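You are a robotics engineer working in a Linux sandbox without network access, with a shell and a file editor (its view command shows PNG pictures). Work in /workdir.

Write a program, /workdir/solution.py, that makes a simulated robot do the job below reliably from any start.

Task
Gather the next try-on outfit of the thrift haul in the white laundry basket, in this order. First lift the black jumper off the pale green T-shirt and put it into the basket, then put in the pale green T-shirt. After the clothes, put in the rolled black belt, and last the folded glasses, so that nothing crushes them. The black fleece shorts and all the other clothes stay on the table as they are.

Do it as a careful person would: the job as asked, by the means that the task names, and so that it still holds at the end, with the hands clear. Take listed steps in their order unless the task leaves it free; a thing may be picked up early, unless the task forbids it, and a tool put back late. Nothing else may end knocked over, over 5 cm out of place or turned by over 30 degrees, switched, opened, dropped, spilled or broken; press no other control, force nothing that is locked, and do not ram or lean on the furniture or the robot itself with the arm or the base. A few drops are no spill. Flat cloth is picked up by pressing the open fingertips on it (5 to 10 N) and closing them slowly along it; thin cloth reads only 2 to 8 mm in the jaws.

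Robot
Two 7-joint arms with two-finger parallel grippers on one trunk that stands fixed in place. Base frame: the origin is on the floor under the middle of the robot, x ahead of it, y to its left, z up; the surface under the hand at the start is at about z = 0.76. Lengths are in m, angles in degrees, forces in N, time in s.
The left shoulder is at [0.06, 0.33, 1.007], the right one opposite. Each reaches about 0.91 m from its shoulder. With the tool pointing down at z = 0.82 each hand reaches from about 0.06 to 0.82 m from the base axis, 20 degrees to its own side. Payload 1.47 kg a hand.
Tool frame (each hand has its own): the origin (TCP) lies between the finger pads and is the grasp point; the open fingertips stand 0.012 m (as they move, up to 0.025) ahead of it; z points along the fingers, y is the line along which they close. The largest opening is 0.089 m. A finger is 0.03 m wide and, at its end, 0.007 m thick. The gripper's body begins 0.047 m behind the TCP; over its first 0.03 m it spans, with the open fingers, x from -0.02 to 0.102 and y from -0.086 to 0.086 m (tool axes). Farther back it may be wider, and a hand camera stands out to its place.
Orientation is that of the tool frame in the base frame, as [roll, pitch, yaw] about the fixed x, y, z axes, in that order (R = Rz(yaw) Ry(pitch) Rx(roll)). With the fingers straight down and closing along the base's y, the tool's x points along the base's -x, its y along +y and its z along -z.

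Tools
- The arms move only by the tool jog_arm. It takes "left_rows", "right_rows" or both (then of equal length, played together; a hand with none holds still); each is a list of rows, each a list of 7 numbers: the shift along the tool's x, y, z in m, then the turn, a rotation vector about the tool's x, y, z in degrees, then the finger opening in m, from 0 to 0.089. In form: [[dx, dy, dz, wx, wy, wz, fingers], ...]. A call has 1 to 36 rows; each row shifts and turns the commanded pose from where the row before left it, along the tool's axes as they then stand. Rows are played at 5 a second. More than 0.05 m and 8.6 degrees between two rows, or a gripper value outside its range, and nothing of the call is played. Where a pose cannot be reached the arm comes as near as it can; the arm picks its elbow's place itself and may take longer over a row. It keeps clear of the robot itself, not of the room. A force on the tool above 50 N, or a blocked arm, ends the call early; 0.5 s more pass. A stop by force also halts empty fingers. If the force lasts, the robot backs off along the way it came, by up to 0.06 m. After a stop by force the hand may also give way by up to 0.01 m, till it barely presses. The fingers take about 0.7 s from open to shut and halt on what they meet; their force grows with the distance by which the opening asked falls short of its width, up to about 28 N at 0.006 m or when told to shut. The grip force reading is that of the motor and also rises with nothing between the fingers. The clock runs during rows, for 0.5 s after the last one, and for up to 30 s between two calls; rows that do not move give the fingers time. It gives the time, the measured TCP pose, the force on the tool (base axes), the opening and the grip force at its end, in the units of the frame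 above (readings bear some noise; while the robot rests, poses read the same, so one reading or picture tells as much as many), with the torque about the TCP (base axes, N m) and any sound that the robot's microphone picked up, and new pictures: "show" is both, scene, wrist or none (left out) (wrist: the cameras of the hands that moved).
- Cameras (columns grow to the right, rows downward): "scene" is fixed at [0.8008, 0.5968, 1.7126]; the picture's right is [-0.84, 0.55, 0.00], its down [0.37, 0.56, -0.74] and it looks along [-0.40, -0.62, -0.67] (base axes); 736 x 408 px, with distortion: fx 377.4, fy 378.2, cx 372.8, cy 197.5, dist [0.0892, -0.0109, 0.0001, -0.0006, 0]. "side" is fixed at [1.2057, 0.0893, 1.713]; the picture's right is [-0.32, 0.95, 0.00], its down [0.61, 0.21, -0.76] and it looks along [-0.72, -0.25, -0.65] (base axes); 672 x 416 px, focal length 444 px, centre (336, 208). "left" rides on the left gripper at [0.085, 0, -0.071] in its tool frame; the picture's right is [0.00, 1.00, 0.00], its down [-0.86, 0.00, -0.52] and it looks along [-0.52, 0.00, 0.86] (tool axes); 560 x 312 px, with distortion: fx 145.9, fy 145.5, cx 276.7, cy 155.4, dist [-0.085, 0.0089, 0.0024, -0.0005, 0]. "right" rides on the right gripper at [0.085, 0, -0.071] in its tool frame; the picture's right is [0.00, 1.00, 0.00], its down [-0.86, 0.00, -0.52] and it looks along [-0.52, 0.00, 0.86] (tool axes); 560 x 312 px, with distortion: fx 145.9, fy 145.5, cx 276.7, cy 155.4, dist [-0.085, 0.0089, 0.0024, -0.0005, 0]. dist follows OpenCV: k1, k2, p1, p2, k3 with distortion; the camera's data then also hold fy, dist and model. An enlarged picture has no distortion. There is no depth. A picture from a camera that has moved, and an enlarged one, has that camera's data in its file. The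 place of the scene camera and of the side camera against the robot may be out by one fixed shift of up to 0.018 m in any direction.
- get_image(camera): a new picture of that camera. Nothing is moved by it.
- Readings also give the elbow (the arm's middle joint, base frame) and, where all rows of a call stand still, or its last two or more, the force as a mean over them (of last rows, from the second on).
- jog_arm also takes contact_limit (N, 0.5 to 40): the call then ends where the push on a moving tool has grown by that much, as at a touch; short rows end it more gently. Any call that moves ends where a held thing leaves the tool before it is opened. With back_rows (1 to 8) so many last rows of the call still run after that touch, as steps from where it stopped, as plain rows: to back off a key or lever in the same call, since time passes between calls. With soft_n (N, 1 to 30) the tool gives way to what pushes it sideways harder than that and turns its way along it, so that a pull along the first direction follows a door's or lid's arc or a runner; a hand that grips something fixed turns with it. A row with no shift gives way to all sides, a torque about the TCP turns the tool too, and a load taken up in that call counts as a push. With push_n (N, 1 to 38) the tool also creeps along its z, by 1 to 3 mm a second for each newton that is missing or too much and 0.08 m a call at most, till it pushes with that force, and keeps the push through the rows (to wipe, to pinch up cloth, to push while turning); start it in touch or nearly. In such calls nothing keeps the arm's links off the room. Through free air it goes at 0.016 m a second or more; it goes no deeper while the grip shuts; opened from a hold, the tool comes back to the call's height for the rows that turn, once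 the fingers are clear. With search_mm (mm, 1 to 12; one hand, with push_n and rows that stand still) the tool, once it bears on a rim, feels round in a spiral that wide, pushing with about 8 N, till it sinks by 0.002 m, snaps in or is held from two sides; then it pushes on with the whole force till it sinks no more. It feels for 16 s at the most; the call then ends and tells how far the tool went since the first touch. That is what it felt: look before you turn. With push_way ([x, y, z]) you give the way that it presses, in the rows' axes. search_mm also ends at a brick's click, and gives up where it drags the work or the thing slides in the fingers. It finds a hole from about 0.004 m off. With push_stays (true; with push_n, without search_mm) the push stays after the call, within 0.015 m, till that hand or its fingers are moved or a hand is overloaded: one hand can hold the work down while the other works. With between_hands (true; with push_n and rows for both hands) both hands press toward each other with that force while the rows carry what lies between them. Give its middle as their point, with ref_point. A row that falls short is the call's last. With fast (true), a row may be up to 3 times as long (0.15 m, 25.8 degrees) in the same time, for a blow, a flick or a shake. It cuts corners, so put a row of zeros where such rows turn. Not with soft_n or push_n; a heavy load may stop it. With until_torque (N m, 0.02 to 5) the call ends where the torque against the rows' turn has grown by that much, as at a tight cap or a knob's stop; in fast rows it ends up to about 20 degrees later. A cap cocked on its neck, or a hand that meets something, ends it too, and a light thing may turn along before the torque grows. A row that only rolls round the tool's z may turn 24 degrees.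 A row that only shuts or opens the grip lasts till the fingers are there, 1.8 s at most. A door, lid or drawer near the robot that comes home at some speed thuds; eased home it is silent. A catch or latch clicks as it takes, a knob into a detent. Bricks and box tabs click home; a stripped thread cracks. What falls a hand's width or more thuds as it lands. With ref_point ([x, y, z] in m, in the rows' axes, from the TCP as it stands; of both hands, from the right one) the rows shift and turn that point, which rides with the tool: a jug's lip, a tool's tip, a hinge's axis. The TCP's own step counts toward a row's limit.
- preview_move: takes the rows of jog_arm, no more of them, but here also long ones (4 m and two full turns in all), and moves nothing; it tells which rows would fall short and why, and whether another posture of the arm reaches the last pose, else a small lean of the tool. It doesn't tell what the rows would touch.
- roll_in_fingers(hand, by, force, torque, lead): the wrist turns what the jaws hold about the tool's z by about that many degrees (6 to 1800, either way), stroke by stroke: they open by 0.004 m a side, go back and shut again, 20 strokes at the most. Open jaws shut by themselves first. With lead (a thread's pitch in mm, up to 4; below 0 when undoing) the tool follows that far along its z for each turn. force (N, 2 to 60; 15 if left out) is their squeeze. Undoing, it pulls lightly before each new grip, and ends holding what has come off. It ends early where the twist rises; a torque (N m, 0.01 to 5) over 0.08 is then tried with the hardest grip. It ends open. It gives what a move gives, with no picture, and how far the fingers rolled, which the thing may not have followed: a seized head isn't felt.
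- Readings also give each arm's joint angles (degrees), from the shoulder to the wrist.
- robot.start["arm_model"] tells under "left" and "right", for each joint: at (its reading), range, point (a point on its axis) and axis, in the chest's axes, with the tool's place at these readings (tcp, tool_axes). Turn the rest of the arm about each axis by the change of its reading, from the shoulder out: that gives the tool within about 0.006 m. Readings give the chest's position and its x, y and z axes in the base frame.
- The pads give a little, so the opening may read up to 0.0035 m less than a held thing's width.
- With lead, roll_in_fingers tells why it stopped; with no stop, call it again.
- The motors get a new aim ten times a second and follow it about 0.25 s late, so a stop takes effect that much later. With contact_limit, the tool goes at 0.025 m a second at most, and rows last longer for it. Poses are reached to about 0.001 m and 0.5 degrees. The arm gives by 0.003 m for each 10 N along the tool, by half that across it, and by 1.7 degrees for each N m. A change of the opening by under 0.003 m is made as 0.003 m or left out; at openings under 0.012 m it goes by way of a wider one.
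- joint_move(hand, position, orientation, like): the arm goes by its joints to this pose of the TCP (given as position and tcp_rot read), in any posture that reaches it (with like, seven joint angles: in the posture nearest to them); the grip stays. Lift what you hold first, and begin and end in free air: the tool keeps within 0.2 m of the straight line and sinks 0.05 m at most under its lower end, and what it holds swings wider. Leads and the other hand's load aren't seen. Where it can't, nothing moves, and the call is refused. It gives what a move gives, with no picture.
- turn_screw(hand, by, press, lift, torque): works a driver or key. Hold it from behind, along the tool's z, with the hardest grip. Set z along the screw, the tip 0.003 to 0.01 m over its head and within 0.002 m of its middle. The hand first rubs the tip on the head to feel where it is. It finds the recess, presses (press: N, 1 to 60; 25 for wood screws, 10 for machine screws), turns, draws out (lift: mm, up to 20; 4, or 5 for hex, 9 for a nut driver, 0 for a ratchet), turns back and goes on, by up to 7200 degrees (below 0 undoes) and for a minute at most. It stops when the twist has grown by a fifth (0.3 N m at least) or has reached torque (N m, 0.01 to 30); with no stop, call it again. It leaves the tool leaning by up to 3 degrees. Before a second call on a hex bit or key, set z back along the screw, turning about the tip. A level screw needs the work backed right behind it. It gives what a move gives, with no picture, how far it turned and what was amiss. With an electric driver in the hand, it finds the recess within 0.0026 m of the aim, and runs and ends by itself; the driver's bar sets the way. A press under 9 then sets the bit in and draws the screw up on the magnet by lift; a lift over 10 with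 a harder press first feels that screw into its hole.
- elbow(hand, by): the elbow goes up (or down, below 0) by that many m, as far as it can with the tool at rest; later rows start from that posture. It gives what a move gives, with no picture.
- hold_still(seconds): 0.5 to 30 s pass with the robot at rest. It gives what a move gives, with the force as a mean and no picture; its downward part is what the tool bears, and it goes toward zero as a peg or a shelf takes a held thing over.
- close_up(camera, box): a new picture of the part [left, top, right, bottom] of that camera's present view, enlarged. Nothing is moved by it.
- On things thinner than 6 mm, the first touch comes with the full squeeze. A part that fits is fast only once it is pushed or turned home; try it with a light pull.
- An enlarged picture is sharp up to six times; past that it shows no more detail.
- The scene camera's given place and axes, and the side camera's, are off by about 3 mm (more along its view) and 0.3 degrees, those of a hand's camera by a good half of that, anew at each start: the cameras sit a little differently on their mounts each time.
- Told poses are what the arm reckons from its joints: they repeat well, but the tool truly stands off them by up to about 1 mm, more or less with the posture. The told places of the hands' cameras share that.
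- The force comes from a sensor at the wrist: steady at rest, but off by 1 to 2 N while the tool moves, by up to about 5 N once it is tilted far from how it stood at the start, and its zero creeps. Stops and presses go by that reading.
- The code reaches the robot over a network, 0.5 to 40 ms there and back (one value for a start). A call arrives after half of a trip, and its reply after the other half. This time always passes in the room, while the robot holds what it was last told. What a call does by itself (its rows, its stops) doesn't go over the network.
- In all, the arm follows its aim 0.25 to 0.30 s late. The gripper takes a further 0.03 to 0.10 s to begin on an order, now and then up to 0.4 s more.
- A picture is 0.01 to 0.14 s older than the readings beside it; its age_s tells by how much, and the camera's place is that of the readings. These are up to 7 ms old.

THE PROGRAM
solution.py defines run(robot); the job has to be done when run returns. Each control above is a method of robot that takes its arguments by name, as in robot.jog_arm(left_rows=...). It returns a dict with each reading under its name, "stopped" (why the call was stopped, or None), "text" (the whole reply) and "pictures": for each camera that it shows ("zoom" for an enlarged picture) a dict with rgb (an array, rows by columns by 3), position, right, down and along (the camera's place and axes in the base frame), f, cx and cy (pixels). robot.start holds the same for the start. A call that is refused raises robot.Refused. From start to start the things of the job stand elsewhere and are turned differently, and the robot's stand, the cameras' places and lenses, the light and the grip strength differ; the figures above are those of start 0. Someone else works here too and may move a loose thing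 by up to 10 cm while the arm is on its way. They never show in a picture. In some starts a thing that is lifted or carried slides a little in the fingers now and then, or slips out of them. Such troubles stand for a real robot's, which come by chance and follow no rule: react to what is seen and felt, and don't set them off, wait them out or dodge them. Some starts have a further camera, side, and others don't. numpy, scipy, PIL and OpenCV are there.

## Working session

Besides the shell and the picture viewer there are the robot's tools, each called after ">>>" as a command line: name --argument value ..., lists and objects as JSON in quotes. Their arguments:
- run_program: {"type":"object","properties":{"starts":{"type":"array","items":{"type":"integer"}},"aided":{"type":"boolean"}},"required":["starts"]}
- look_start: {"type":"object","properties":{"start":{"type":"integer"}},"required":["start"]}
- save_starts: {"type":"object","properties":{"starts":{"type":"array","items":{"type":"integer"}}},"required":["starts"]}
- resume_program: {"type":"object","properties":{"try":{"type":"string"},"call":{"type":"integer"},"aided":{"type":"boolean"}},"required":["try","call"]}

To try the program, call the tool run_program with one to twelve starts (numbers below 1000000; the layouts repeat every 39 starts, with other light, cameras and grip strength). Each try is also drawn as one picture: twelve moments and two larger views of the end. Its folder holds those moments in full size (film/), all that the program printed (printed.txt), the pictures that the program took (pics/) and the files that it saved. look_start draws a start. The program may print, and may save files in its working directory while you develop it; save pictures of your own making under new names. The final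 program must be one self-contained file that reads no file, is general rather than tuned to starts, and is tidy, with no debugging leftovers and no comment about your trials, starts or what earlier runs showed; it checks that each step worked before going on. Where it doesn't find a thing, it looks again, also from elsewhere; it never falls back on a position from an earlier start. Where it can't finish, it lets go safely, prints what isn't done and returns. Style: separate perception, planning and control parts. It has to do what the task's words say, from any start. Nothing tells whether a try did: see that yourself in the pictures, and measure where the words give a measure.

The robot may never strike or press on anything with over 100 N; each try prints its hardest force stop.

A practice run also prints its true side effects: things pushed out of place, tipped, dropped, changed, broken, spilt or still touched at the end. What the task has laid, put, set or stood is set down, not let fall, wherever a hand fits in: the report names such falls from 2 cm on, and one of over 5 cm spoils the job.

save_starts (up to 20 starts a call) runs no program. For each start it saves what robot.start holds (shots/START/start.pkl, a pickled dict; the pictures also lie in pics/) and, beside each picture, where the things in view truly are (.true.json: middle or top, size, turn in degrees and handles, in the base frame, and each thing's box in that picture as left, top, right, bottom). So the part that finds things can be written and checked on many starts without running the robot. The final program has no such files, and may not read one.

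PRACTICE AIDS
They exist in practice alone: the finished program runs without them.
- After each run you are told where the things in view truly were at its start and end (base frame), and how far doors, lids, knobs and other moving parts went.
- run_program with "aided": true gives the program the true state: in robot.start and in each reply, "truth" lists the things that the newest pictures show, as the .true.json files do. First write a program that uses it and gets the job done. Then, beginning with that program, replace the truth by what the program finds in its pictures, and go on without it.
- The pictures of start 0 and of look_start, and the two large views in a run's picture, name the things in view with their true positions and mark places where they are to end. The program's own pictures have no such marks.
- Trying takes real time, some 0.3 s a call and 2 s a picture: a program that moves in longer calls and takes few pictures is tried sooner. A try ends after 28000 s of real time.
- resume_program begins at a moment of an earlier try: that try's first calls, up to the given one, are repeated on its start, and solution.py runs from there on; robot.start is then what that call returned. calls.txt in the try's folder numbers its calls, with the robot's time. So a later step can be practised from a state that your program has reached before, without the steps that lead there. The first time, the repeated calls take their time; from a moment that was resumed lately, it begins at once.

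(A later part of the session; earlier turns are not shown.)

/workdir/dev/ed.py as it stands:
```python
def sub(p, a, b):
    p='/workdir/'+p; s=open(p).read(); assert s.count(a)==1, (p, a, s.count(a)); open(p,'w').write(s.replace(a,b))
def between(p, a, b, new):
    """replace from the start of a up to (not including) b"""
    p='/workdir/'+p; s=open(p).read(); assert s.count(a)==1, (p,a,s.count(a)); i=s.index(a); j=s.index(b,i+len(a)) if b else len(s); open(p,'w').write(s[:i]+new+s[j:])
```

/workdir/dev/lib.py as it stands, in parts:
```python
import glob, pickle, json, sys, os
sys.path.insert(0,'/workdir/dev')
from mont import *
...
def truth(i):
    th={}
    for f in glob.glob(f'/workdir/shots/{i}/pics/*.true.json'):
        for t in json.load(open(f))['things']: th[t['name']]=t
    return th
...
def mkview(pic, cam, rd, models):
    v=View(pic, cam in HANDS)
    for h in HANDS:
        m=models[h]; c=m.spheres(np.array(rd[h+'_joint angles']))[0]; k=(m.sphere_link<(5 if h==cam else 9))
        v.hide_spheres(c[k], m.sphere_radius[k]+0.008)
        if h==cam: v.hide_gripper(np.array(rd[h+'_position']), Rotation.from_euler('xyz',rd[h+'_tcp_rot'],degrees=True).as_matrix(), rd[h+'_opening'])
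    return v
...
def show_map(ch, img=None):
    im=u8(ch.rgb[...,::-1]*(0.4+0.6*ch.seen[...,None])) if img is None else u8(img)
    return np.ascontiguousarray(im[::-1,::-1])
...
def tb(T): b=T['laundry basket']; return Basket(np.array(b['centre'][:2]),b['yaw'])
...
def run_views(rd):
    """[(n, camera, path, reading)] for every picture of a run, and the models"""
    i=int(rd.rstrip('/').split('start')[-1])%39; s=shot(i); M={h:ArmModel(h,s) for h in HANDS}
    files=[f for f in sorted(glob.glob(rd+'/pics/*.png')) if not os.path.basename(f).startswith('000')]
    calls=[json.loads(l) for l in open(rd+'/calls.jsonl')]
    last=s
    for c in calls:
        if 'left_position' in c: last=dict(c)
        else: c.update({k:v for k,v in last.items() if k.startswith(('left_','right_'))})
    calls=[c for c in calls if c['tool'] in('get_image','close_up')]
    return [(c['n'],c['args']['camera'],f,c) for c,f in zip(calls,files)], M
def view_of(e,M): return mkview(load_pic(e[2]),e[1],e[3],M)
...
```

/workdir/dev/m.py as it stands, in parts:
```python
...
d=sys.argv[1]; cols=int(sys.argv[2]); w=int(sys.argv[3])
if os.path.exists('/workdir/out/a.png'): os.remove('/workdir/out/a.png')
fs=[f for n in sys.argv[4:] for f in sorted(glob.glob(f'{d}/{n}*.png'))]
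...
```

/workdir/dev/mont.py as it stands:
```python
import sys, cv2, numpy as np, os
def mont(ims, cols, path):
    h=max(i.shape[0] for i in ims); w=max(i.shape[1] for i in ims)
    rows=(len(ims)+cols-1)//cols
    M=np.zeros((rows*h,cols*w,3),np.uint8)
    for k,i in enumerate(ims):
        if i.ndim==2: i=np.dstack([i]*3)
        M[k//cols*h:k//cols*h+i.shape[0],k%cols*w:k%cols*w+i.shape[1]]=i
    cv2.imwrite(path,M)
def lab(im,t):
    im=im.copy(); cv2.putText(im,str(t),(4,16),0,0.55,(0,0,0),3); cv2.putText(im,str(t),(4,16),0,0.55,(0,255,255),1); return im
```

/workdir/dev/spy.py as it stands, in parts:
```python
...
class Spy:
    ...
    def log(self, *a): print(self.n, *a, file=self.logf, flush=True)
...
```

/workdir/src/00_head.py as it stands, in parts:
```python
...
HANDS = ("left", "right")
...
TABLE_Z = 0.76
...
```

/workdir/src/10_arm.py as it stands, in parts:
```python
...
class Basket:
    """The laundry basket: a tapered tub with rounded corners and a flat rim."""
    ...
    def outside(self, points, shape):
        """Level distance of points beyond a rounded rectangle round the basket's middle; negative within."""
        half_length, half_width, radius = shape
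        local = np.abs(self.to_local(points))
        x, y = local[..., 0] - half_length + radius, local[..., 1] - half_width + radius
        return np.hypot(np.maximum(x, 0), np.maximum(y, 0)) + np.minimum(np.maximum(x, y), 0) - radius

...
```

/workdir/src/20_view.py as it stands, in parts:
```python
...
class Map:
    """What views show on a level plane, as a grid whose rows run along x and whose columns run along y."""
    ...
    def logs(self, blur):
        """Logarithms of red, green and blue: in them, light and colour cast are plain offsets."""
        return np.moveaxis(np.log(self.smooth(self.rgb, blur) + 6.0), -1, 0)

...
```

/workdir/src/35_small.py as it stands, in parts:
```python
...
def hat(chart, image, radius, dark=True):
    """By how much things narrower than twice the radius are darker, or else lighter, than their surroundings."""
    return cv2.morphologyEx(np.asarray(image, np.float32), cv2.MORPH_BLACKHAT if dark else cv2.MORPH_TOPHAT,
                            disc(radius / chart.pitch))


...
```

>>> run_program --starts '[32,35,27,24,26,37,38,21,4,10,25,28]' --aided true

```text
start 32: the program ran to its end; ended at 211 s after 163 calls; force stops 0; side effects: none; picture: runs/012_start32/film.png
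truly, at the start (base frame, m): black jumper middle [0.607, 0.072, 0.787], its own corners (two of the hem, then the upper outer ends) [[0.62, 0.133, 0.787], [0.601, 0.148, 0.788], [0.425, 0.165, 0.775], [0.817, 0.145, 0.767]], the middle of its top edge [0.626, 0.179, 0.789], 37% lying open; laundry basket middle [0.376, -0.4, 0.895], turned 85.0 degrees; pale green T-shirt middle [0.559, 0.13, 0.769], its own corners (two of the hem, then the upper outer ends) [[0.712, 0.068, 0.762], [0.716, 0.072, 0.763], [0.658, 0.063, 0.764], [0.655, 0.06, 0.766]], the middle of its top edge [0.675, 0.272, 0.781], 33% lying open; rolled belt middle [0.239, 0.007, 0.779], turned -93.0 degrees; folded glasses middle [0.385, 0.307, 0.781], turned -177.0 degrees
truly, at the end (base frame, m): black jumper middle [0.383, -0.428, 0.806], its own corners (two of the hem, then the upper outer ends) [[0.411, -0.378, 0.8], [0.392, -0.367, 0.801], [0.249, -0.368, 0.775], [0.457, -0.352, 0.773]], the middle of its top edge [0.4, -0.35, 0.768], 20% lying open; laundry basket middle [0.376, -0.4, 0.895], turned 85.0 degrees; pale green T-shirt middle [0.409, -0.307, 0.818], its own corners (two of the hem, then the upper outer ends) [[0.435, -0.344, 0.784], [0.403, -0.341, 0.803], [0.439, -0.421, 0.877], [0.315, -0.379, 0.856]], the middle of its top edge [0.464, -0.382, 0.861], 23% lying open; rolled belt middle [0.305, -0.306, 0.808], turned -29.0 degrees; folded glasses middle [0.415, 0.36, 0.781], turned -179.0 degrees
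Not in the basket: folded glasses.

start 35: the program ran to its end; ended at 251 s after 151 calls; force stops 0; side effects: none; picture: runs/012_start35/film.png
truly, at the start (base frame, m): black jumper middle [0.657, 0.222, 0.787], its own corners (two of the hem, then the upper outer ends) [[0.67, 0.283, 0.787], [0.651, 0.298, 0.788], [0.475, 0.315, 0.775], [0.867, 0.295, 0.767]], the middle of its top edge [0.676, 0.329, 0.789], 37% lying open; laundry basket middle [0.496, -0.339, 0.895], turned 175.0 degrees; pale green T-shirt middle [0.609, 0.28, 0.769], its own corners (two of the hem, then the upper outer ends) [[0.762, 0.218, 0.762], [0.766, 0.222, 0.763], [0.708, 0.213, 0.764], [0.705, 0.21, 0.766]], the middle of its top edge [0.725, 0.422, 0.781], 33% lying open; rolled belt middle [0.301, 0.315, 0.779], turned -90.0 degrees; folded glasses middle [0.519, 0.503, 0.781], turned -46.0 degrees
truly, at the end (base frame, m): black jumper middle [0.4, -0.353, 0.801], its own corners (two of the hem, then the upper outer ends) [[0.458, -0.326, 0.807], [0.429, -0.333, 0.811], [0.373, -0.217, 0.769], [0.527, -0.376, 0.766]], the middle of its top edge [0.444, -0.312, 0.8], 21% lying open; laundry basket middle [0.496, -0.339, 0.895], turned 175.0 degrees; pale green T-shirt middle [0.457, -0.313, 0.841], its own corners (two of the hem, then the upper outer ends) [[0.459, -0.309, 0.831], [0.465, -0.274, 0.766], [0.437, -0.42, 0.879], [0.375, -0.351, 0.872]], the middle of its top edge [0.525, -0.403, 0.86], 21% lying open; rolled belt middle [0.593, -0.336, 0.783], turned -167.0 degrees; folded glasses middle [0.631, -0.424, 0.781], turned -27.0 degrees
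All four things are in the basket.

start 27: the program ran to its end; ended at 225 s after 143 calls; force stops 0; side effects: none; picture: runs/012_start27/film.png
truly, at the start (base frame, m): black jumper middle [0.657, 0.122, 0.787], its own corners (two of the hem, then the upper outer ends) [[0.67, 0.183, 0.787], [0.651, 0.198, 0.788], [0.475, 0.215, 0.775], [0.867, 0.195, 0.767]], the middle of its top edge [0.676, 0.229, 0.789], 37% lying open; laundry basket middle [0.455, -0.355, 0.895], turned 97.0 degrees; pale green T-shirt middle [0.609, 0.18, 0.769], its own corners (two of the hem, then the upper outer ends) [[0.762, 0.118, 0.762], [0.766, 0.122, 0.763], [0.709, 0.113, 0.764], [0.705, 0.11, 0.766]], the middle of its top edge [0.725, 0.322, 0.781], 33% lying open; rolled belt middle [0.322, 0.039, 0.779], turned 156.0 degrees; folded glasses middle [0.321, 0.346, 0.781], turned -55.0 degrees
truly, at the end (base frame, m): black jumper middle [0.438, -0.321, 0.799], its own corners (two of the hem, then the upper outer ends) [[0.509, -0.287, 0.78], [0.476, -0.273, 0.774], [0.388, -0.176, 0.773], [0.541, -0.306, 0.779]], the middle of its top edge [0.515, -0.261, 0.767], 22% lying open; laundry basket middle [0.455, -0.355, 0.895], turned 97.0 degrees; pale green T-shirt middle [0.498, -0.261, 0.833], its own corners (two of the hem, then the upper outer ends) [[0.438, -0.279, 0.839], [0.504, -0.229, 0.765], [0.529, -0.396, 0.849], [0.458, -0.306, 0.858]], the middle of its top edge [0.523, -0.398, 0.9], 22% lying open; rolled belt middle [0.486, -0.465, 0.814], turned 149.0 degrees; folded glasses middle [0.355, -0.24, 0.848], turned -131.0 degrees
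All four things are in the basket.

start 24: the program ran to its end; ended at 366 s after 232 calls; force stops 0; side effects: none; picture: runs/012_start24/film.png
truly, at the start (base frame, m): black jumper middle [0.607, 0.222, 0.787], its own corners (two of the hem, then the upper outer ends) [[0.62, 0.283, 0.787], [0.601, 0.298, 0.788], [0.425, 0.315, 0.775], [0.817, 0.295, 0.767]], the middle of its top edge [0.626, 0.329, 0.789], 37% lying open; laundry basket middle [0.395, -0.414, 0.895], turned 84.0 degrees; pale green T-shirt middle [0.559, 0.28, 0.769], its own corners (two of the hem, then the upper outer ends) [[0.712, 0.218, 0.762], [0.716, 0.222, 0.763], [0.658, 0.213, 0.764], [0.655, 0.21, 0.766]], the middle of its top edge [0.675, 0.422, 0.781], 33% lying open; rolled belt middle [0.371, 0.01, 0.779], turned -76.0 degrees; folded glasses middle [0.325, 0.366, 0.781], turned -104.0 degrees
truly, at the end (base frame, m): black jumper middle [0.387, -0.368, 0.794], its own corners (two of the hem, then the upper outer ends) [[0.533, -0.302, 0.767], [0.419, -0.356, 0.791], [0.396, -0.207, 0.773], [0.488, -0.393, 0.778]], the middle of its top edge [0.453, -0.35, 0.78], 25% lying open; laundry basket middle [0.395, -0.414, 0.895], turned 84.0 degrees; pale green T-shirt middle [0.455, -0.348, 0.823], its own corners (two of the hem, then the upper outer ends) [[0.407, -0.284, 0.816], [0.481, -0.363, 0.824], [0.424, -0.52, 0.808], [0.354, -0.362, 0.876]], the middle of its top edge [0.502, -0.454, 0.863], 24% lying open; rolled belt middle [0.368, -0.534, 0.791], turned 150.0 degrees; folded glasses middle [0.441, -0.207, 0.806], turned 170.0 degrees
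All four things are in the basket.

start 26: the program ran to its end; ended at 234 s after 145 calls; force stops 0; side effects: none; picture: runs/012_start26/film.png
truly, at the start (base frame, m): black jumper middle [0.757, 0.022, 0.787], its own corners (two of the hem, then the upper outer ends) [[0.77, 0.083, 0.787], [0.751, 0.099, 0.788], [0.575, 0.115, 0.775], [0.967, 0.096, 0.767]], the middle of its top edge [0.776, 0.129, 0.789], 37% lying open; laundry basket middle [0.632, -0.579, 0.895], turned -98.0 degrees; pale green T-shirt middle [0.709, 0.081, 0.769], its own corners (two of the hem, then the upper outer ends) [[0.862, 0.018, 0.762], [0.866, 0.023, 0.763], [0.808, 0.013, 0.764], [0.805, 0.011, 0.766]], the middle of its top edge [0.825, 0.222, 0.781], 33% lying open; rolled belt middle [0.418, -0.054, 0.779], turned -4.0 degrees; folded glasses middle [0.412, 0.174, 0.781], turned 44.0 degrees
truly, at the end (base frame, m): black jumper middle [0.64, -0.599, 0.797], its own corners (two of the hem, then the upper outer ends) [[0.577, -0.596, 0.766], [0.573, -0.553, 0.766], [0.6, -0.473, 0.782], [0.766, -0.632, 0.834]], the middle of its top edge [0.734, -0.533, 0.825], 21% lying open; laundry basket middle [0.632, -0.579, 0.895], turned -98.0 degrees; pale green T-shirt middle [0.668, -0.518, 0.834], its own corners (two of the hem, then the upper outer ends) [[0.572, -0.501, 0.782], [0.757, -0.528, 0.804], [0.778, -0.604, 0.846], [0.628, -0.626, 0.833]], the middle of its top edge [0.745, -0.588, 0.861], 24% lying open; rolled belt middle [0.657, -0.649, 0.857], turned -53.0 degrees; folded glasses middle [0.647, -0.41, 0.825], turned -57.0 degrees
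All four things are in the basket.

start 37: the program ran to its end; ended at 221 s after 127 calls; force stops 0; side effects: none; picture: runs/012_start37/film.png
truly, at the start (base frame, m): black jumper middle [0.607, -0.028, 0.787], its own corners (two of the hem, then the upper outer ends) [[0.62, 0.033, 0.787], [0.601, 0.048, 0.788], [0.425, 0.065, 0.775], [0.817, 0.046, 0.767]], the middle of its top edge [0.626, 0.079, 0.789], 37% lying open; laundry basket middle [0.416, -0.666, 0.895], turned -98.0 degrees; pale green T-shirt middle [0.559, 0.03, 0.769], its own corners (two of the hem, then the upper outer ends) [[0.712, -0.032, 0.762], [0.716, -0.027, 0.763], [0.659, -0.037, 0.764], [0.655, -0.039, 0.766]], the middle of its top edge [0.675, 0.172, 0.781], 33% lying open; rolled belt middle [0.277, 0.056, 0.779], turned -166.0 degrees; folded glasses middle [0.355, 0.199, 0.781], turned 78.0 degrees
truly, at the end (base frame, m): black jumper middle [0.404, -0.679, 0.796], its own corners (two of the hem, then the upper outer ends) [[0.445, -0.656, 0.776], [0.436, -0.65, 0.776], [0.407, -0.523, 0.766], [0.517, -0.673, 0.766]], the middle of its top edge [0.488, -0.616, 0.767], 24% lying open; laundry basket middle [0.416, -0.666, 0.895], turned -98.0 degrees; pale green T-shirt middle [0.459, -0.61, 0.824], its own corners (two of the hem, then the upper outer ends) [[0.367, -0.534, 0.818], [0.493, -0.613, 0.785], [0.453, -0.73, 0.857], [0.38, -0.708, 0.859]], the middle of its top edge [0.478, -0.661, 0.844], 28% lying open; rolled belt middle [0.47, -0.85, 0.793], turned 24.0 degrees; folded glasses middle [0.476, -0.507, 0.818], turned -108.0 degrees
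All four things are in the basket.

start 38: the program ran to its end; ended at 271 s after 172 calls; force stops 0; side effects: none; picture: runs/012_start38/film.png
truly, at the start (base frame, m): black jumper middle [0.807, 0.072, 0.787], its own corners (two of the hem, then the upper outer ends) [[0.82, 0.134, 0.787], [0.801, 0.149, 0.788], [0.625, 0.165, 0.775], [1.017, 0.146, 0.767]], the middle of its top edge [0.826, 0.179, 0.789], 37% lying open; laundry basket middle [0.736, -0.414, 0.895], turned -3.0 degrees; pale green T-shirt middle [0.759, 0.131, 0.769], its own corners (two of the hem, then the upper outer ends) [[0.912, 0.068, 0.762], [0.916, 0.073, 0.763], [0.858, 0.063, 0.764], [0.855, 0.061, 0.766]], the middle of its top edge [0.875, 0.272, 0.781], 33% lying open; rolled belt middle [0.472, -0.011, 0.779], turned -176.0 degrees; folded glasses middle [0.488, 0.306, 0.781], turned -54.0 degrees
truly, at the end (base frame, m): black jumper middle [0.691, -0.419, 0.799], its own corners (two of the hem, then the upper outer ends) [[0.692, -0.46, 0.767], [0.753, -0.387, 0.781], [0.682, -0.309, 0.782], [0.732, -0.53, 0.766]], the middle of its top edge [0.821, -0.401, 0.768], 22% lying open; laundry basket middle [0.736, -0.414, 0.895], turned -3.0 degrees; pale green T-shirt middle [0.756, -0.36, 0.837], its own corners (two of the hem, then the upper outer ends) [[0.599, -0.332, 0.804], [0.779, -0.34, 0.786], [0.856, -0.361, 0.765], [0.756, -0.398, 0.846]], the middle of its top edge [0.854, -0.35, 0.784], 25% lying open; rolled belt middle [0.833, -0.499, 0.805], turned 154.0 degrees; folded glasses middle [0.571, -0.335, 0.829], turned -7.0 degrees
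All four things are in the basket.

start 21: the program ran to its end; ended at 288 s after 187 calls; force stops 0; side effects: none; picture: runs/012_start21/film.png
truly, at the start (base frame, m): black jumper middle [0.607, 0.222, 0.787], its own corners (two of the hem, then the upper outer ends) [[0.62, 0.283, 0.787], [0.601, 0.298, 0.788], [0.425, 0.315, 0.775], [0.817, 0.295, 0.767]], the middle of its top edge [0.626, 0.329, 0.789], 37% lying open; laundry basket middle [0.388, -0.265, 0.895], turned 92.0 degrees; pale green T-shirt middle [0.559, 0.28, 0.769], its own corners (two of the hem, then the upper outer ends) [[0.712, 0.218, 0.762], [0.716, 0.222, 0.763], [0.658, 0.213, 0.764], [0.655, 0.21, 0.766]], the middle of its top edge [0.675, 0.422, 0.781], 33% lying open; rolled belt middle [0.247, 0.323, 0.779], turned 177.0 degrees; folded glasses middle [0.312, 0.456, 0.781], turned 119.0 degrees
truly, at the end (base frame, m): black jumper middle [0.376, -0.263, 0.798], its own corners (two of the hem, then the upper outer ends) [[0.514, -0.247, 0.767], [0.401, -0.263, 0.809], [0.389, -0.122, 0.774], [0.47, -0.348, 0.766]], the middle of its top edge [0.45, -0.226, 0.788], 24% lying open; laundry basket middle [0.388, -0.265, 0.895], turned 92.0 degrees; pale green T-shirt middle [0.402, -0.209, 0.871], its own corners (two of the hem, then the upper outer ends) [[0.418, -0.194, 0.837], [0.38, -0.266, 0.849], [0.335, -0.276, 0.875], [0.325, -0.309, 0.902]], the middle of its top edge [0.453, -0.326, 0.828], 21% lying open; rolled belt middle [0.247, 0.323, 0.779], turned 177.0 degrees; folded glasses middle [0.312, 0.456, 0.781], turned 119.0 degrees
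Not in the basket: rolled belt, folded glasses.

start 4: the program ran to its end; ended at 256 s after 179 calls; force stops 0; side effects: none; picture: runs/012_start4/film.png
truly, at the start (base frame, m): black jumper middle [0.607, 0.222, 0.787], its own corners (two of the hem, then the upper outer ends) [[0.62, 0.283, 0.787], [0.601, 0.298, 0.788], [0.425, 0.315, 0.775], [0.817, 0.295, 0.767]], the middle of its top edge [0.626, 0.329, 0.789], 37% lying open; laundry basket middle [0.391, -0.423, 0.895], turned -86.0 degrees; pale green T-shirt middle [0.559, 0.28, 0.769], its own corners (two of the hem, then the upper outer ends) [[0.712, 0.218, 0.762], [0.716, 0.222, 0.763], [0.658, 0.213, 0.764], [0.655, 0.21, 0.766]], the middle of its top edge [0.675, 0.422, 0.781], 33% lying open; rolled belt middle [0.253, 0.048, 0.779], turned -81.0 degrees; folded glasses middle [0.363, 0.508, 0.781], turned 135.0 degrees
truly, at the end (base frame, m): black jumper middle [0.388, -0.341, 0.798], its own corners (two of the hem, then the upper outer ends) [[0.459, -0.307, 0.776], [0.434, -0.308, 0.778], [0.413, -0.215, 0.766], [0.518, -0.422, 0.766]], the middle of its top edge [0.459, -0.302, 0.771], 23% lying open; laundry basket middle [0.391, -0.423, 0.895], turned -86.0 degrees; pale green T-shirt middle [0.442, -0.312, 0.86], its own corners (two of the hem, then the upper outer ends) [[0.406, -0.381, 0.85], [0.468, -0.278, 0.804], [0.391, -0.434, 0.875], [0.353, -0.343, 0.865]], the middle of its top edge [0.452, -0.391, 0.884], 21% lying open; rolled belt middle [0.381, -0.526, 0.783], turned 175.0 degrees; folded glasses middle [0.295, 0.064, 0.781], turned 54.0 degrees
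Not in the basket: folded glasses.

start 10: the program ran to its end; ended at 289 s after 188 calls; force stops 0; side effects: none; picture: runs/012_start10/film.png
truly, at the start (base frame, m): black jumper middle [0.657, 0.222, 0.787], its own corners (two of the hem, then the upper outer ends) [[0.67, 0.283, 0.787], [0.651, 0.298, 0.788], [0.475, 0.315, 0.775], [0.867, 0.296, 0.767]], the middle of its top edge [0.676, 0.329, 0.789], 37% lying open; laundry basket middle [0.507, -0.215, 0.895], turned 7.0 degrees; pale green T-shirt middle [0.609, 0.28, 0.769], its own corners (two of the hem, then the upper outer ends) [[0.762, 0.218, 0.762], [0.766, 0.223, 0.763], [0.708, 0.213, 0.764], [0.705, 0.211, 0.766]], the middle of its top edge [0.725, 0.422, 0.781], 33% lying open; rolled belt middle [0.305, 0.182, 0.779], turned -74.0 degrees; folded glasses middle [0.393, 0.42, 0.781], turned 14.0 degrees
truly, at the end (base frame, m): black jumper middle [0.495, -0.224, 0.8], its own corners (two of the hem, then the upper outer ends) [[0.559, -0.185, 0.801], [0.534, -0.193, 0.809], [0.451, -0.12, 0.766], [0.647, -0.245, 0.766]], the middle of its top edge [0.541, -0.177, 0.808], 23% lying open; laundry basket middle [0.507, -0.215, 0.895], turned 7.0 degrees; pale green T-shirt middle [0.544, -0.178, 0.856], its own corners (two of the hem, then the upper outer ends) [[0.474, -0.172, 0.839], [0.535, -0.123, 0.766], [0.496, -0.302, 0.871], [0.512, -0.198, 0.875]], the middle of its top edge [0.645, -0.225, 0.868], 20% lying open; rolled belt middle [0.366, -0.264, 0.807], turned -15.0 degrees; folded glasses middle [0.338, -0.187, 0.815], turned -30.0 degrees
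All four things are in the basket.

start 25: the program ran to its end; ended at 207 s after 124 calls; force stops 0; side effects: none; picture: runs/012_start25/film.png
truly, at the start (base frame, m): black jumper middle [0.607, 0.172, 0.787], its own corners (two of the hem, then the upper outer ends) [[0.62, 0.233, 0.787], [0.601, 0.248, 0.788], [0.425, 0.265, 0.775], [0.817, 0.245, 0.767]], the middle of its top edge [0.626, 0.279, 0.789], 37% lying open; laundry basket middle [0.523, -0.283, 0.895], turned -175.0 degrees; pale green T-shirt middle [0.559, 0.23, 0.769], its own corners (two of the hem, then the upper outer ends) [[0.712, 0.168, 0.762], [0.716, 0.172, 0.763], [0.658, 0.163, 0.764], [0.655, 0.16, 0.766]], the middle of its top edge [0.675, 0.372, 0.781], 33% lying open; rolled belt middle [0.245, 0.185, 0.779], turned 1.0 degrees; folded glasses middle [0.241, 0.345, 0.781], turned -86.0 degrees
truly, at the end (base frame, m): black jumper middle [0.484, -0.292, 0.8], its own corners (two of the hem, then the upper outer ends) [[0.524, -0.241, 0.807], [0.502, -0.24, 0.805], [0.444, -0.158, 0.795], [0.59, -0.279, 0.766]], the middle of its top edge [0.526, -0.231, 0.767], 21% lying open; laundry basket middle [0.523, -0.283, 0.895], turned -175.0 degrees; pale green T-shirt middle [0.533, -0.248, 0.848], its own corners (two of the hem, then the upper outer ends) [[0.519, -0.235, 0.843], [0.527, -0.204, 0.766], [0.523, -0.323, 0.868], [0.521, -0.267, 0.871]], the middle of its top edge [0.629, -0.374, 0.855], 19% lying open; rolled belt middle [0.646, -0.236, 0.783], turned -116.0 degrees; folded glasses middle [0.393, -0.367, 0.817], turned -123.0 degrees
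All four things are in the basket.

start 28: the program ran to its end; ended at 280 s after 190 calls; force stops 0; side effects: none; picture: runs/012_start28/film.png
truly, at the start (base frame, m): black jumper middle [0.707, -0.028, 0.787], its own corners (two of the hem, then the upper outer ends) [[0.72, 0.033, 0.787], [0.701, 0.048, 0.788], [0.525, 0.065, 0.775], [0.917, 0.045, 0.767]], the middle of its top edge [0.726, 0.079, 0.789], 37% lying open; laundry basket middle [0.526, -0.666, 0.895], turned 95.0 degrees; pale green T-shirt middle [0.659, 0.03, 0.769], its own corners (two of the hem, then the upper outer ends) [[0.812, -0.032, 0.762], [0.816, -0.028, 0.763], [0.758, -0.037, 0.764], [0.755, -0.04, 0.766]], the middle of its top edge [0.775, 0.172, 0.781], 33% lying open; rolled belt middle [0.363, -0.159, 0.779], turned 161.0 degrees; folded glasses middle [0.384, 0.274, 0.781], turned -7.0 degrees
truly, at the end (base frame, m): black jumper middle [0.517, -0.699, 0.792], its own corners (two of the hem, then the upper outer ends) [[0.5, -0.802, 0.767], [0.565, -0.661, 0.796], [0.449, -0.527, 0.788], [0.635, -0.716, 0.766]], the middle of its top edge [0.562, -0.611, 0.775], 23% lying open; laundry basket middle [0.526, -0.666, 0.895], turned 95.0 degrees; pale green T-shirt middle [0.553, -0.612, 0.82], its own corners (two of the hem, then the upper outer ends) [[0.463, -0.578, 0.813], [0.571, -0.603, 0.78], [0.611, -0.773, 0.823], [0.486, -0.728, 0.842]], the middle of its top edge [0.67, -0.672, 0.83], 27% lying open; rolled belt middle [0.538, -0.719, 0.857], turned 114.0 degrees; folded glasses middle [0.567, -0.512, 0.822], turned -124.0 degrees
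All four things are in the basket.
```

```bash
cd /workdir; cat > dev/tail.sh <<'E'
#!/bin/bash
# tail.sh RUNDIR [pattern] : log from the T-shirt's end (or pattern) on, without the routine lines
sed -n "/${2:-gather_garment True pale}/,\$p" $1/log.txt | grep -v -E "^[0-9]+ (set_jaws|place \S|let_go|free_places|covers True)" | sed -e 's/ tilt 0)/)/; s/\], /],/g; s/, /,/g; s/0\.\([0-9]\)/.\1/g' | cut -c1-${3:-135}
E
chmod +x dev/tail.sh; for s in 32 21 4; do echo == $s; dev/tail.sh runs/012_start$s; done
```

```text
== 32
61 gather_garment True pale green T-shirt
66 find_belts [S([.245,.028] 267 s.67)] T([.239,.007,.779] -93.0 tilt 1)
66 small_thing Plan(left basket ([.245,.031,.784] l0 r-35)->([.326,-.317,.802] l0 r45) c1.8) 
70 find_belts [S([.242,.022] 267 s.75)] T([.239,.007,.779] -93.0 tilt 1)
72 find_belts [S([.242,.021] 267 s.73)] T([.239,.007,.779] -93.0 tilt 1)
72 home_in True l [.244,.064,.835] w.0888 F.2 t120
74 feel False l [.244,.062,.784] w.0888 F.0 t123
78 grip  l [.242,.019,.784] w.0860 F-.1 t131
79 pick_up  l [.242,.019,.834] w.0856 F-1.8 t133
87 feel True l [.325,-.318,.843] w.0856 F.2 t152
93 set_down Plan(left basket ([.242,.024,.784] l0 r-34)->([.326,-.317,.802] l0 r45) c1.8) T([.305,-.306,.808] -29.0 tilt 29)
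93 gather_item True rolled belt
98 find_glasses [S([.389,.308] 3 s.83)] T([.385,.307,.781] -177.0)
98 small_thing Plan(left relay ([.389,.308,.789] l0 r7)->([.4,.12,.789] l0 r85) c4.0) 
102 find_glasses [S([.384,.311] 3 s1.10)] T([.385,.307,.781] -177.0)
104 find_glasses [S([.415,.358] 178 s.84)] T([.413,.357,.781] -179.0)
104 !! home_in Moved the folded glasses lies otherwise than planned
111 find_glasses [S([.417,.365] 180 s.82)] T([.415,.36,.781] -179.0)
111 small_thing Plan(left relay ([.417,.365,.789] l0 r-6)->([.4,.12,.789] l0 r85) c4.0) 
115 find_glasses [] T([.415,.36,.781] -179.0)
115 home_in False l [.417,.364,.93] w.0888 F.0 t177
122 find_glasses [S([.417,.367] 180 s.99)] T([.415,.36,.781] -179.0)
127 find_glasses [S([.419,.362] 179 s.72)] T([.415,.36,.781] -179.0)
134 find_glasses [S([.413,.359] 180 s.87)] T([.415,.36,.781] -179.0)
139 find_glasses [S([.414,.359] 180 s.82)] T([.415,.36,.781] -179.0)
145 find_glasses [S([.417,.367] 180 s.87)] T([.415,.36,.781] -179.0)
151 find_glasses [S([.416,.362] 180 s.88)] T([.415,.36,.781] -179.0)
158 find_glasses [] T([.415,.36,.781] -179.0)
163 find_glasses [] T([.415,.36,.781] -179.0)
163 gather_item False folded glasses
== 21
61 gather_garment True pale green T-shirt
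66 find_belts [S([.265,.321] 165 s.65)] T([.247,.323,.779] 177.0 tilt 1)
66 small_thing Plan(right basket ([.268,.32,.784] l0 r87)->([.393,-.383,.802] l0 r135) c.2) 
68 REFUSED joint_move it found no way there; nothing moved
73 find_belts [S([.266,.323] 57 s.77)] T([.247,.323,.779] 177.0 tilt 1)
73 !! home_in Moved the rolled belt lies otherwise than planned
81 find_belts [S([.266,.323] 171 s.71)] T([.247,.323,.779] 177.0 tilt 1)
81 small_thing Plan(right basket ([.269,.322,.784] l0 r81)->([.393,-.383,.802] l0 r135) c.2) 
87 find_belts [S([.266,.323] 57 s.76)] T([.247,.323,.779] 177.0 tilt 1)
87 !! home_in Moved the rolled belt lies otherwise than planned
95 find_belts [S([.265,.323] 171 s.71)] T([.247,.323,.779] 177.0 tilt 1)
95 small_thing Plan(right basket ([.268,.322,.784] l0 r81)->([.393,-.383,.802] l0 r135) c.2) 
101 find_belts [S([.266,.323] 57 s.76)] T([.247,.323,.779] 177.0 tilt 1)
101 !! home_in Moved the rolled belt lies otherwise than planned
109 find_belts [S([.266,.323] 171 s.70)] T([.247,.323,.779] 177.0 tilt 1)
109 small_thing Plan(right basket ([.269,.323,.784] l0 r81)->([.393,-.383,.802] l0 r135) c.2) 
115 find_belts [S([.266,.323] 60 s.77)] T([.247,.323,.779] 177.0 tilt 1)
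115 !! home_in Moved the rolled belt lies otherwise than planned
123 find_belts [S([.266,.323] 174 s.72)] T([.247,.323,.779] 177.0 tilt 1)
123 small_thing Plan(right basket ([.269,.323,.784] l0 r78)->([.393,-.383,.802] l0 r135) c.2) 
129 find_belts [S([.266,.323] 57 s.76)] T([.247,.323,.779] 177.0 tilt 1)
129 !! home_in Moved the rolled belt lies otherwise than planned
137 find_belts [S([.266,.322] 171 s.69)] T([.247,.323,.779] 177.0 tilt 1)
137 small_thing Plan(right basket ([.269,.322,.784] l0 r81)->([.393,-.383,.802] l0 r135) c.2) 
143 find_belts [S([.266,.323] 57 s.76)] T([.247,.323,.779] 177.0 tilt 1)
143 !! home_in Moved the rolled belt lies otherwise than planned
151 find_belts [S([.265,.323] 171 s.71)] T([.247,.323,.779] 177.0 tilt 1)
151 small_thing Plan(right basket ([.268,.322,.784] l0 r81)->([.393,-.383,.802] l0 r135) c.2) 
157 find_belts [S([.266,.323] 57 s.77)] T([.247,.323,.779] 177.0 tilt 1)
157 !! home_in Moved the rolled belt lies otherwise than planned
165 find_belts [S([.266,.323] 171 s.69)] T([.247,.323,.779] 177.0 tilt 1)
165 small_thing Plan(right basket ([.269,.322,.784] l0 r81)->([.393,-.383,.802] l0 r135) c.2) 
171 find_belts [S([.266,.323] 60 s.76)] T([.247,.323,.779] 177.0 tilt 1)
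171 !! home_in Moved the rolled belt lies otherwise than planned
179 find_belts [S([.266,.323] 171 s.71)] T([.247,.323,.779] 177.0 tilt 1)
179 small_thing Plan(right basket ([.269,.322,.784] l0 r81)->([.393,-.383,.802] l0 r135) c.2) 
185 find_belts [S([.266,.323] 60 s.77)] T([.247,.323,.779] 177.0 tilt 1)
185 !! home_in Moved the rolled belt lies otherwise than planned
187 gather_item False rolled belt
== 4
61 gather_garment True pale green T-shirt
66 find_belts [S([.25,.063] 270 s.72)] T([.253,.048,.779] -81.0 tilt 1)
66 small_thing Plan(right basket ([.25,.066,.784] l0 r-26)->([.402,-.53,.802] l0 r-26) c.0) 
71 find_belts [S([.252,.07] 276 s.78)] T([.253,.048,.779] -81.0 tilt 1)
73 find_belts [S([.25,.072] 279 s.72)] T([.253,.048,.779] -81.0 tilt 1)
73 home_in True r [.248,.112,.835] w.0888 F.4 t129
75 feel False r [.245,.114,.783] w.0888 F.5 t132
79 grip  r [.25,.07,.784] w.0868 F.2 t139
80 pick_up  r [.25,.07,.834] w.0868 F-1.3 t141
87 feel True r [.404,-.528,.791] w.0857 F-.5 t161
93 set_down Plan(right basket ([.25,.075,.784] l0 r-31)->([.402,-.53,.802] l0 r-26) c.0) T([.381,-.526,.783] 175.0 tilt 1)
93 gather_item True rolled belt
99 find_glasses [S([.357,.513] 130 s.26)] T([.363,.508,.781] 135.0)
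99 small_thing Plan(left relay ([.357,.513,.789] l0 r-81)->([.36,.08,.789] l0 r-86) c4.2) 
103 find_glasses [S([.361,.509] 135 s1.00)] T([.363,.508,.781] 135.0)
105 find_glasses [S([.363,.507] 135 s.98)] T([.363,.508,.781] 135.0)
105 home_in True l [.361,.51,.835] w.0888 F-.1 t180
107 feel False l [.362,.507,.789] w.0888 F.2 t184
108 grip  l [.363,.508,.792] w.0448 F6.7 t185
109 pick_up  l [.362,.507,.839] w.0400 F-.2 t187
114 feel True l [.36,.08,.806] w.0400 F.1 t196
118 set_down Plan(left relay ([.363,.507,.789] l0 r-75)->([.36,.08,.789] l0 r-86) c4.2) T([.355,.085,.781] 54.0)
123 find_glasses [S([.358,.081] 48 s.86)] T([.355,.085,.781] 54.0)
123 small_thing Plan(right basket ([.358,.081,.789] l0 r6)->([.391,-.365,.802] l0 r6) c.0) 
128 find_glasses [S([.359,.091] 54 s1.00)] T([.355,.085,.781] 54.0)
130 find_glasses [] T([.305,.067,.781] 54.0)
130 !! home_in Moved the folded glasses is no longer under the hand
138 find_glasses [] T([.295,.064,.781] 54.0)
143 find_glasses [] T([.295,.064,.781] 54.0)
150 find_glasses [] T([.295,.064,.781] 54.0)
155 find_glasses [] T([.295,.064,.781] 54.0)
161 find_glasses [] T([.295,.064,.781] 54.0)
167 find_glasses [] T([.295,.064,.781] 54.0)
174 find_glasses [] T([.295,.064,.781] 54.0)
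179 find_glasses [] T([.295,.064,.781] 54.0)
179 gather_item False folded glasses
```

```bash
cd /workdir; cat > dev/pp.py <<'E'
"""pp.py cols width RUN:n ... -> out/a.png : the pictures of calls n (my numbering)"""
import sys; sys.path.insert(0,'/workdir/dev')
from lib import *
ims=[]; w=int(sys.argv[2])
for a in sys.argv[3:]:
    r,ns=a.split(':'); E,M=run_views('/workdir/runs/'+r.replace('_','_start'))
    for n in ns.split(','):
        for e in E:
            if e[0]==int(n):
                im=cv2.imread(e[2]); ims.append(lab(cv2.resize(im,(w,int(w*im.shape[0]/im.shape[1])),interpolation=cv2.INTER_AREA),f'{r}:{n} {e[1]}'))
mont(ims,int(sys.argv[1]),'/workdir/out/a.png')
E
python3 dev/pp.py 3 520 012_32:114,115,102 012_21:72,73,66 012_4:129,130,136,137,138,142
```

```text
(no output)
```

View /workdir/out/a.png

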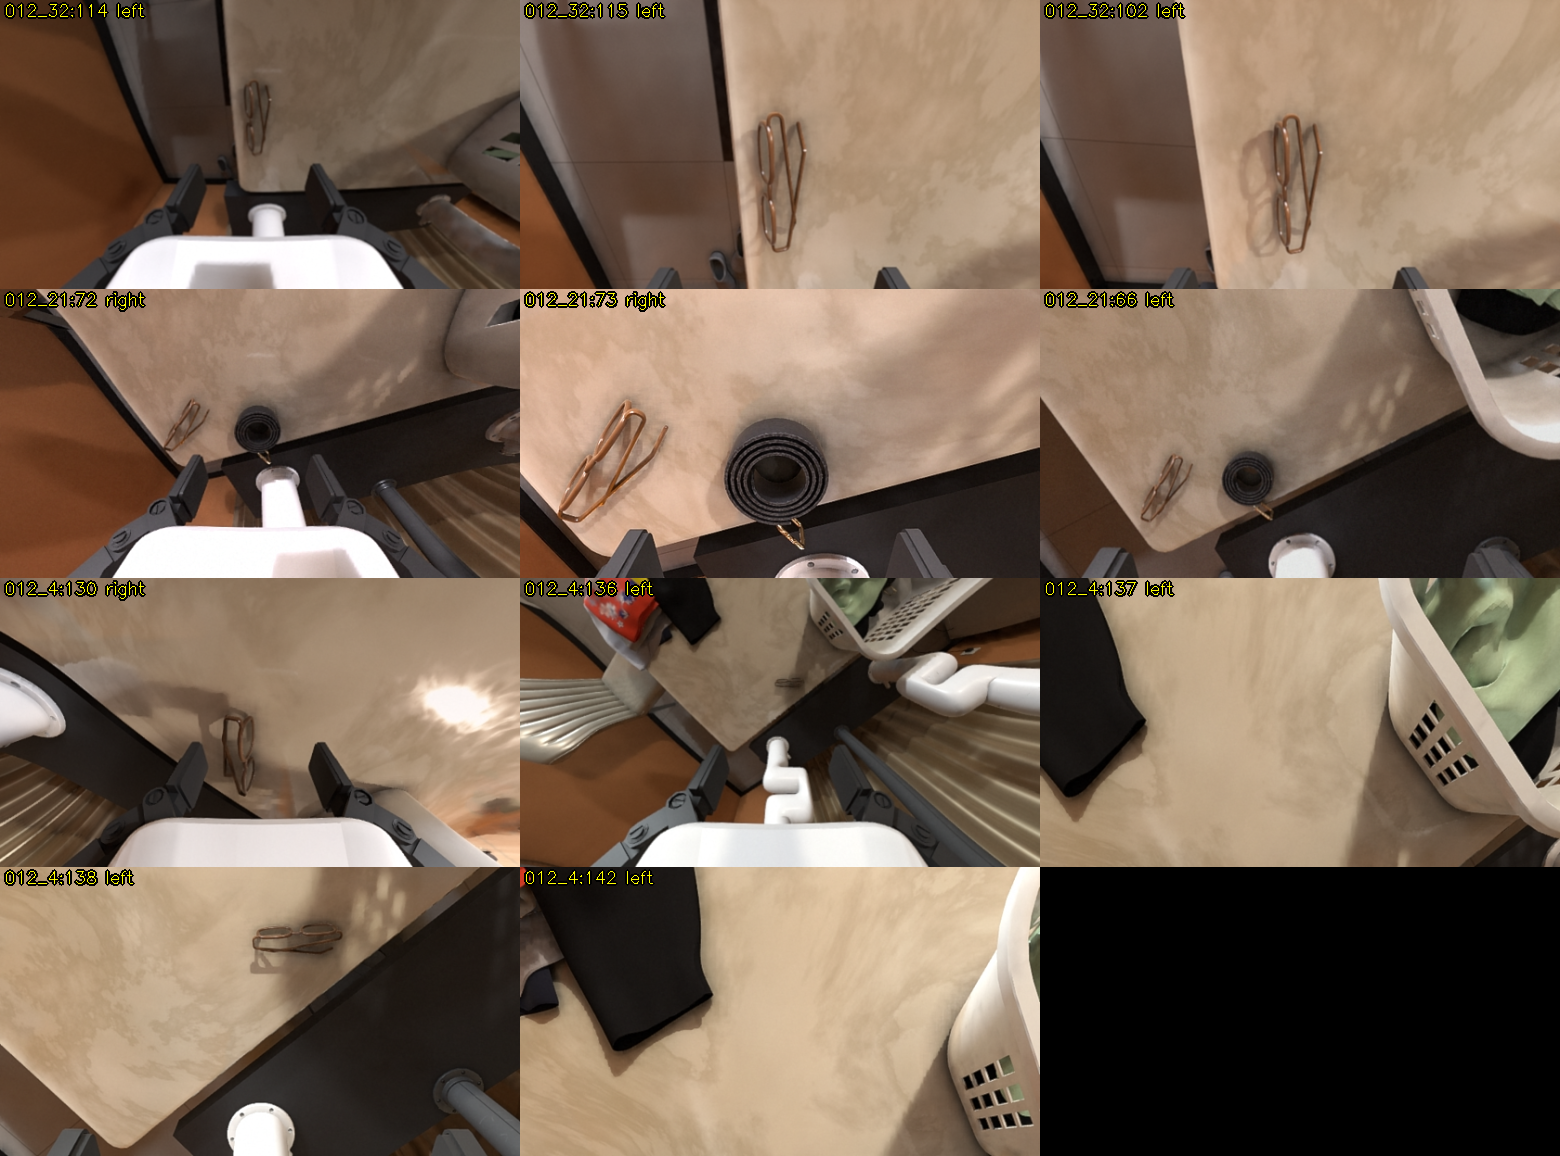

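```bash
cd /workdir; cat > dev/cases.py <<'E'
"""cases(kind) -> list of dicts for every logged find_belts / find_glasses call"""
import sys, re; sys.path.insert(0,'/workdir/dev')
from lib import *
def cases(kind, runs='01[1-9]'):
    name={'belts':'rolled belt','glasses':'folded glasses'}[kind]; out=[]
    for rd in sorted(glob.glob(f'/workdir/runs/{runs}_start*')):
        if not os.path.exists(rd+'/log.txt'): continue
        E,M=run_views(rd); B=tb(truth(int(rd.split('start')[-1])%39)); byn={e[0]:e for e in E}; seen=set()
        for l in open(rd+'/log.txt'):
            m=re.match(r'(\d+) find_(belts|glasses) ',l)
            if not m: continue
            n=int(m.group(1)); es=[byn[n]]
            while es[0][3]['tool']=='close_up': es.insert(0,byn[es[0][0]-1])
            tj=es[0][2][:-4]+'.true.json'
            T={}
            for c in [json.loads(x) for x in open(rd+'/calls.jsonl')][:n]:
                for t in c.get('truth',[]): T[t['name']]=t
            if name not in T: continue
            t=T[name]; hand=es[0][1]; p=es[0][3][hand+'_position']
            if t['centre'][2]>.80 or B.outside(t['centre'],Basket.MOUTH)<0: continue
            key=(hand,tuple(np.round(p,2)),tuple(np.round(t['centre'],2)))
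            if key in seen: continue
            seen.add(key); stage='survey' if p[2]>1.2 else 'look' if p[2]>.9 else 'last'
            out.append(dict(id=rd.split('/')[-1].replace('start','')+':%d'%n,es=es,M=M,B=B,t=t,stage=stage,own=m.group(2)==kind,hand=hand))
    return out
def views_of(c): return [view_of(e,c['M']) for e in c['es']]
def area_of(c):
    v=view_of(c['es'][0],c['M'])
    if c['stage']!='survey': return np.array(c['t']['centre'][:2])+[.01,-.01],.22
    z=[view_of(e,c['M']) for e in c['es'][1:]]
    a=sum(w.axes[2] for w in z) if False else v.axes[2]
    d=v.axes[2]*np.cos(np.radians(19))-v.axes[1]*np.sin(np.radians(19))
    return (v.position+d*(TABLE_Z-v.position[2])/d[2])[:2],.45
E
cat > /tmp/t4.py <<'E'
import sys; sys.path.insert(0,'/workdir/dev')
from cases import *
C=cases('glasses'); print(len(C),[(s,sum(c['stage']==s for c in C)) for s in('survey','look','last')])
ims=[]
for c in C:
    if c['id'] in ('012_32:115','012_4:130','012_4:138','012_4:143','012_4:150','012_4:99','012_21:66','011_35:284'):
        V=views_of(c); ch=Map(V,c['t']['centre'],.12,TABLE_Z+.025,.0012); r,g,b=ch.logs(.0008); L=(r+g+b)/3
        thin=hat(ch,b,.006); brown=hat(ch,r-b,.006,dark=False); rg=hat(ch,r-g,.006,dark=False)
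        gray=lambda x: np.repeat(x[...,None],3,2)
        ims+=[np.vstack([lab(show_map(ch),c['id']),show_map(ch,gray(thin*400)),show_map(ch,gray(brown*800)),show_map(ch,gray(rg*1600))])]
mont(ims,8,'/workdir/out/a.png'); print(area_of(C[0]),C[0]['t'])
E
python3 /tmp/t4.py
```

```text
Traceback (most recent call last):
  File "/tmp/t4.py", line 3, in <module>
    C=cases('glasses'); print(len(C),[(s,sum(c['stage']==s for c in C)) for s in('survey','look','last')])
  File "/workdir/dev/cases.py", line 19, in cases
    t=T[name]; hand=es[0][1]; p=es[0][3][hand+'_position']
                                ~~~~~~~~^^^^^^^^^^^^^^^^^^
KeyError: 'side_position'
```

View /workdir/out/a.png

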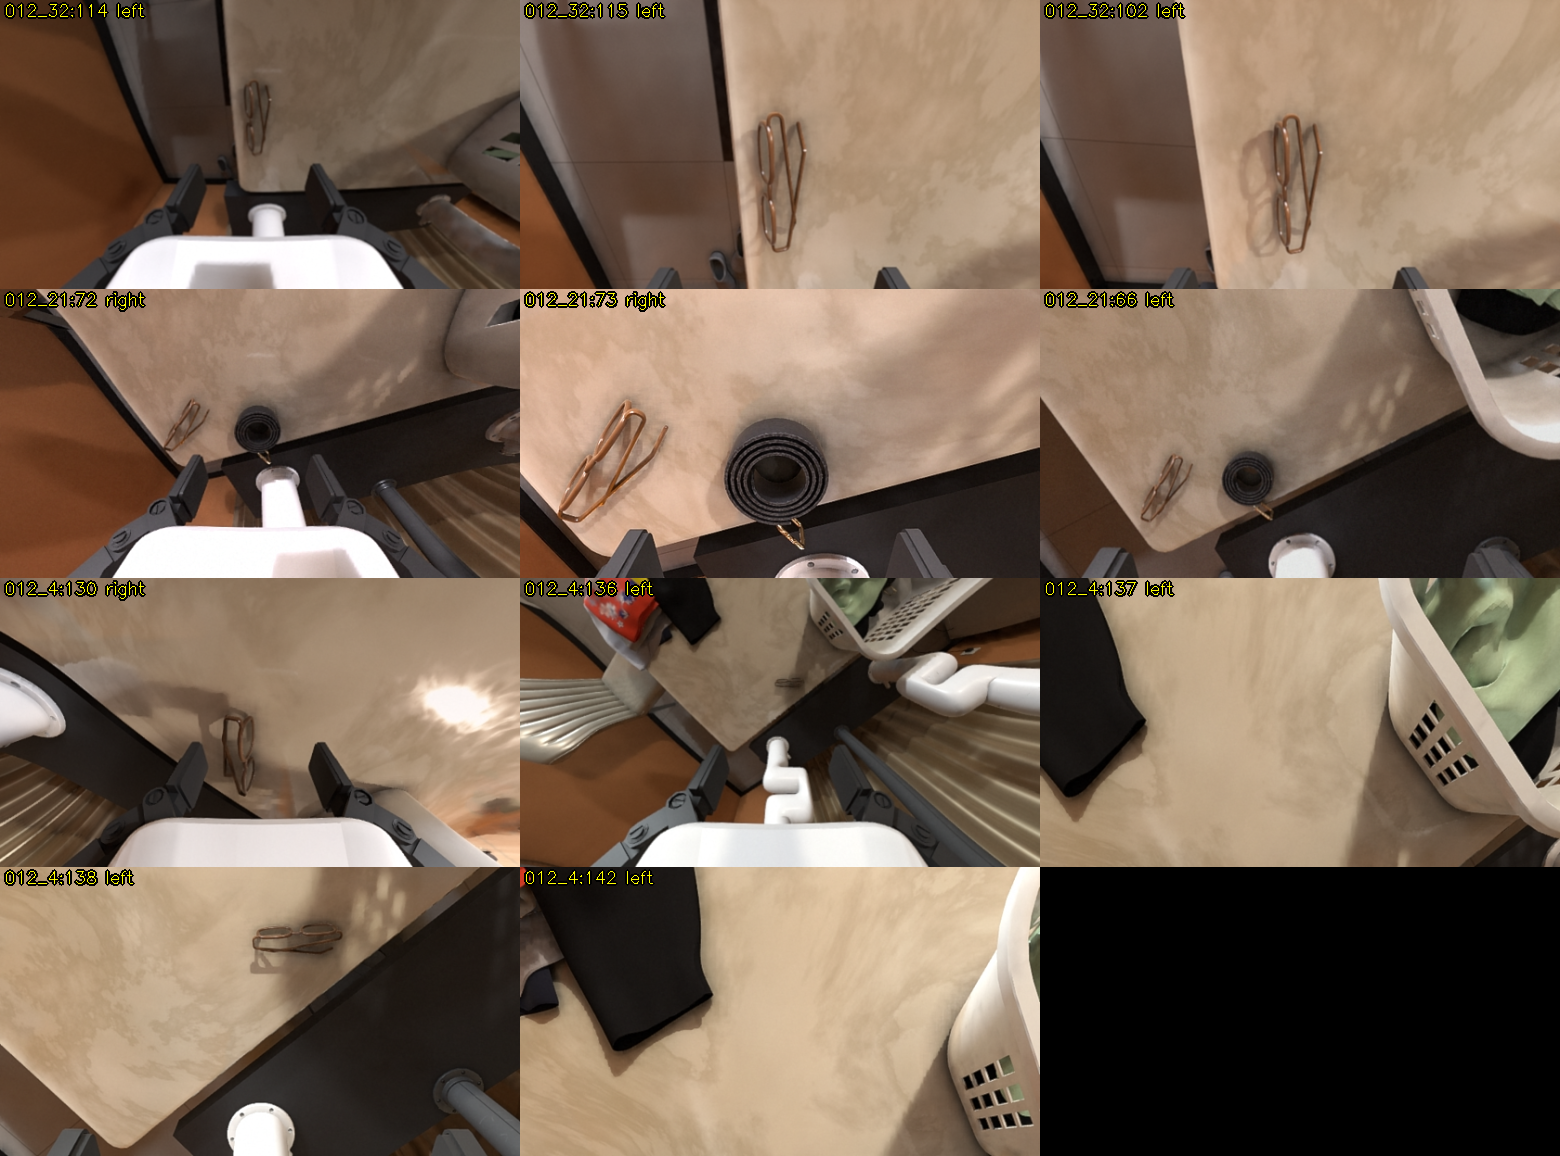

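```bash
cd /workdir; python3 - <<'E'
import sys; sys.path.insert(0,'dev')
from ed import *
sub('dev/cases.py',"            n=int(m.group(1)); es=[byn[n]]\n","            n=int(m.group(1)); es=[byn[n]]\n            if es[0][1] not in HANDS:\n                while es[0][3]['tool']!='close_up': es=[byn[es[0][0]-1]]\n")
E
rm out/a.png; python3 /tmp/t4.py
```

```text
183 [('survey', 59), ('look', 56), ('last', 68)]
(array([0.42169852, 0.14112358]), 0.45) {'name': 'folded glasses', 'centre': [0.373, 0.366, 0.781], 'size': [0.138, 0.05, 0.041], 'yaw': 166.0, 'tilt': 0, 'foot_top_z': [0.76, 0.801]}
```

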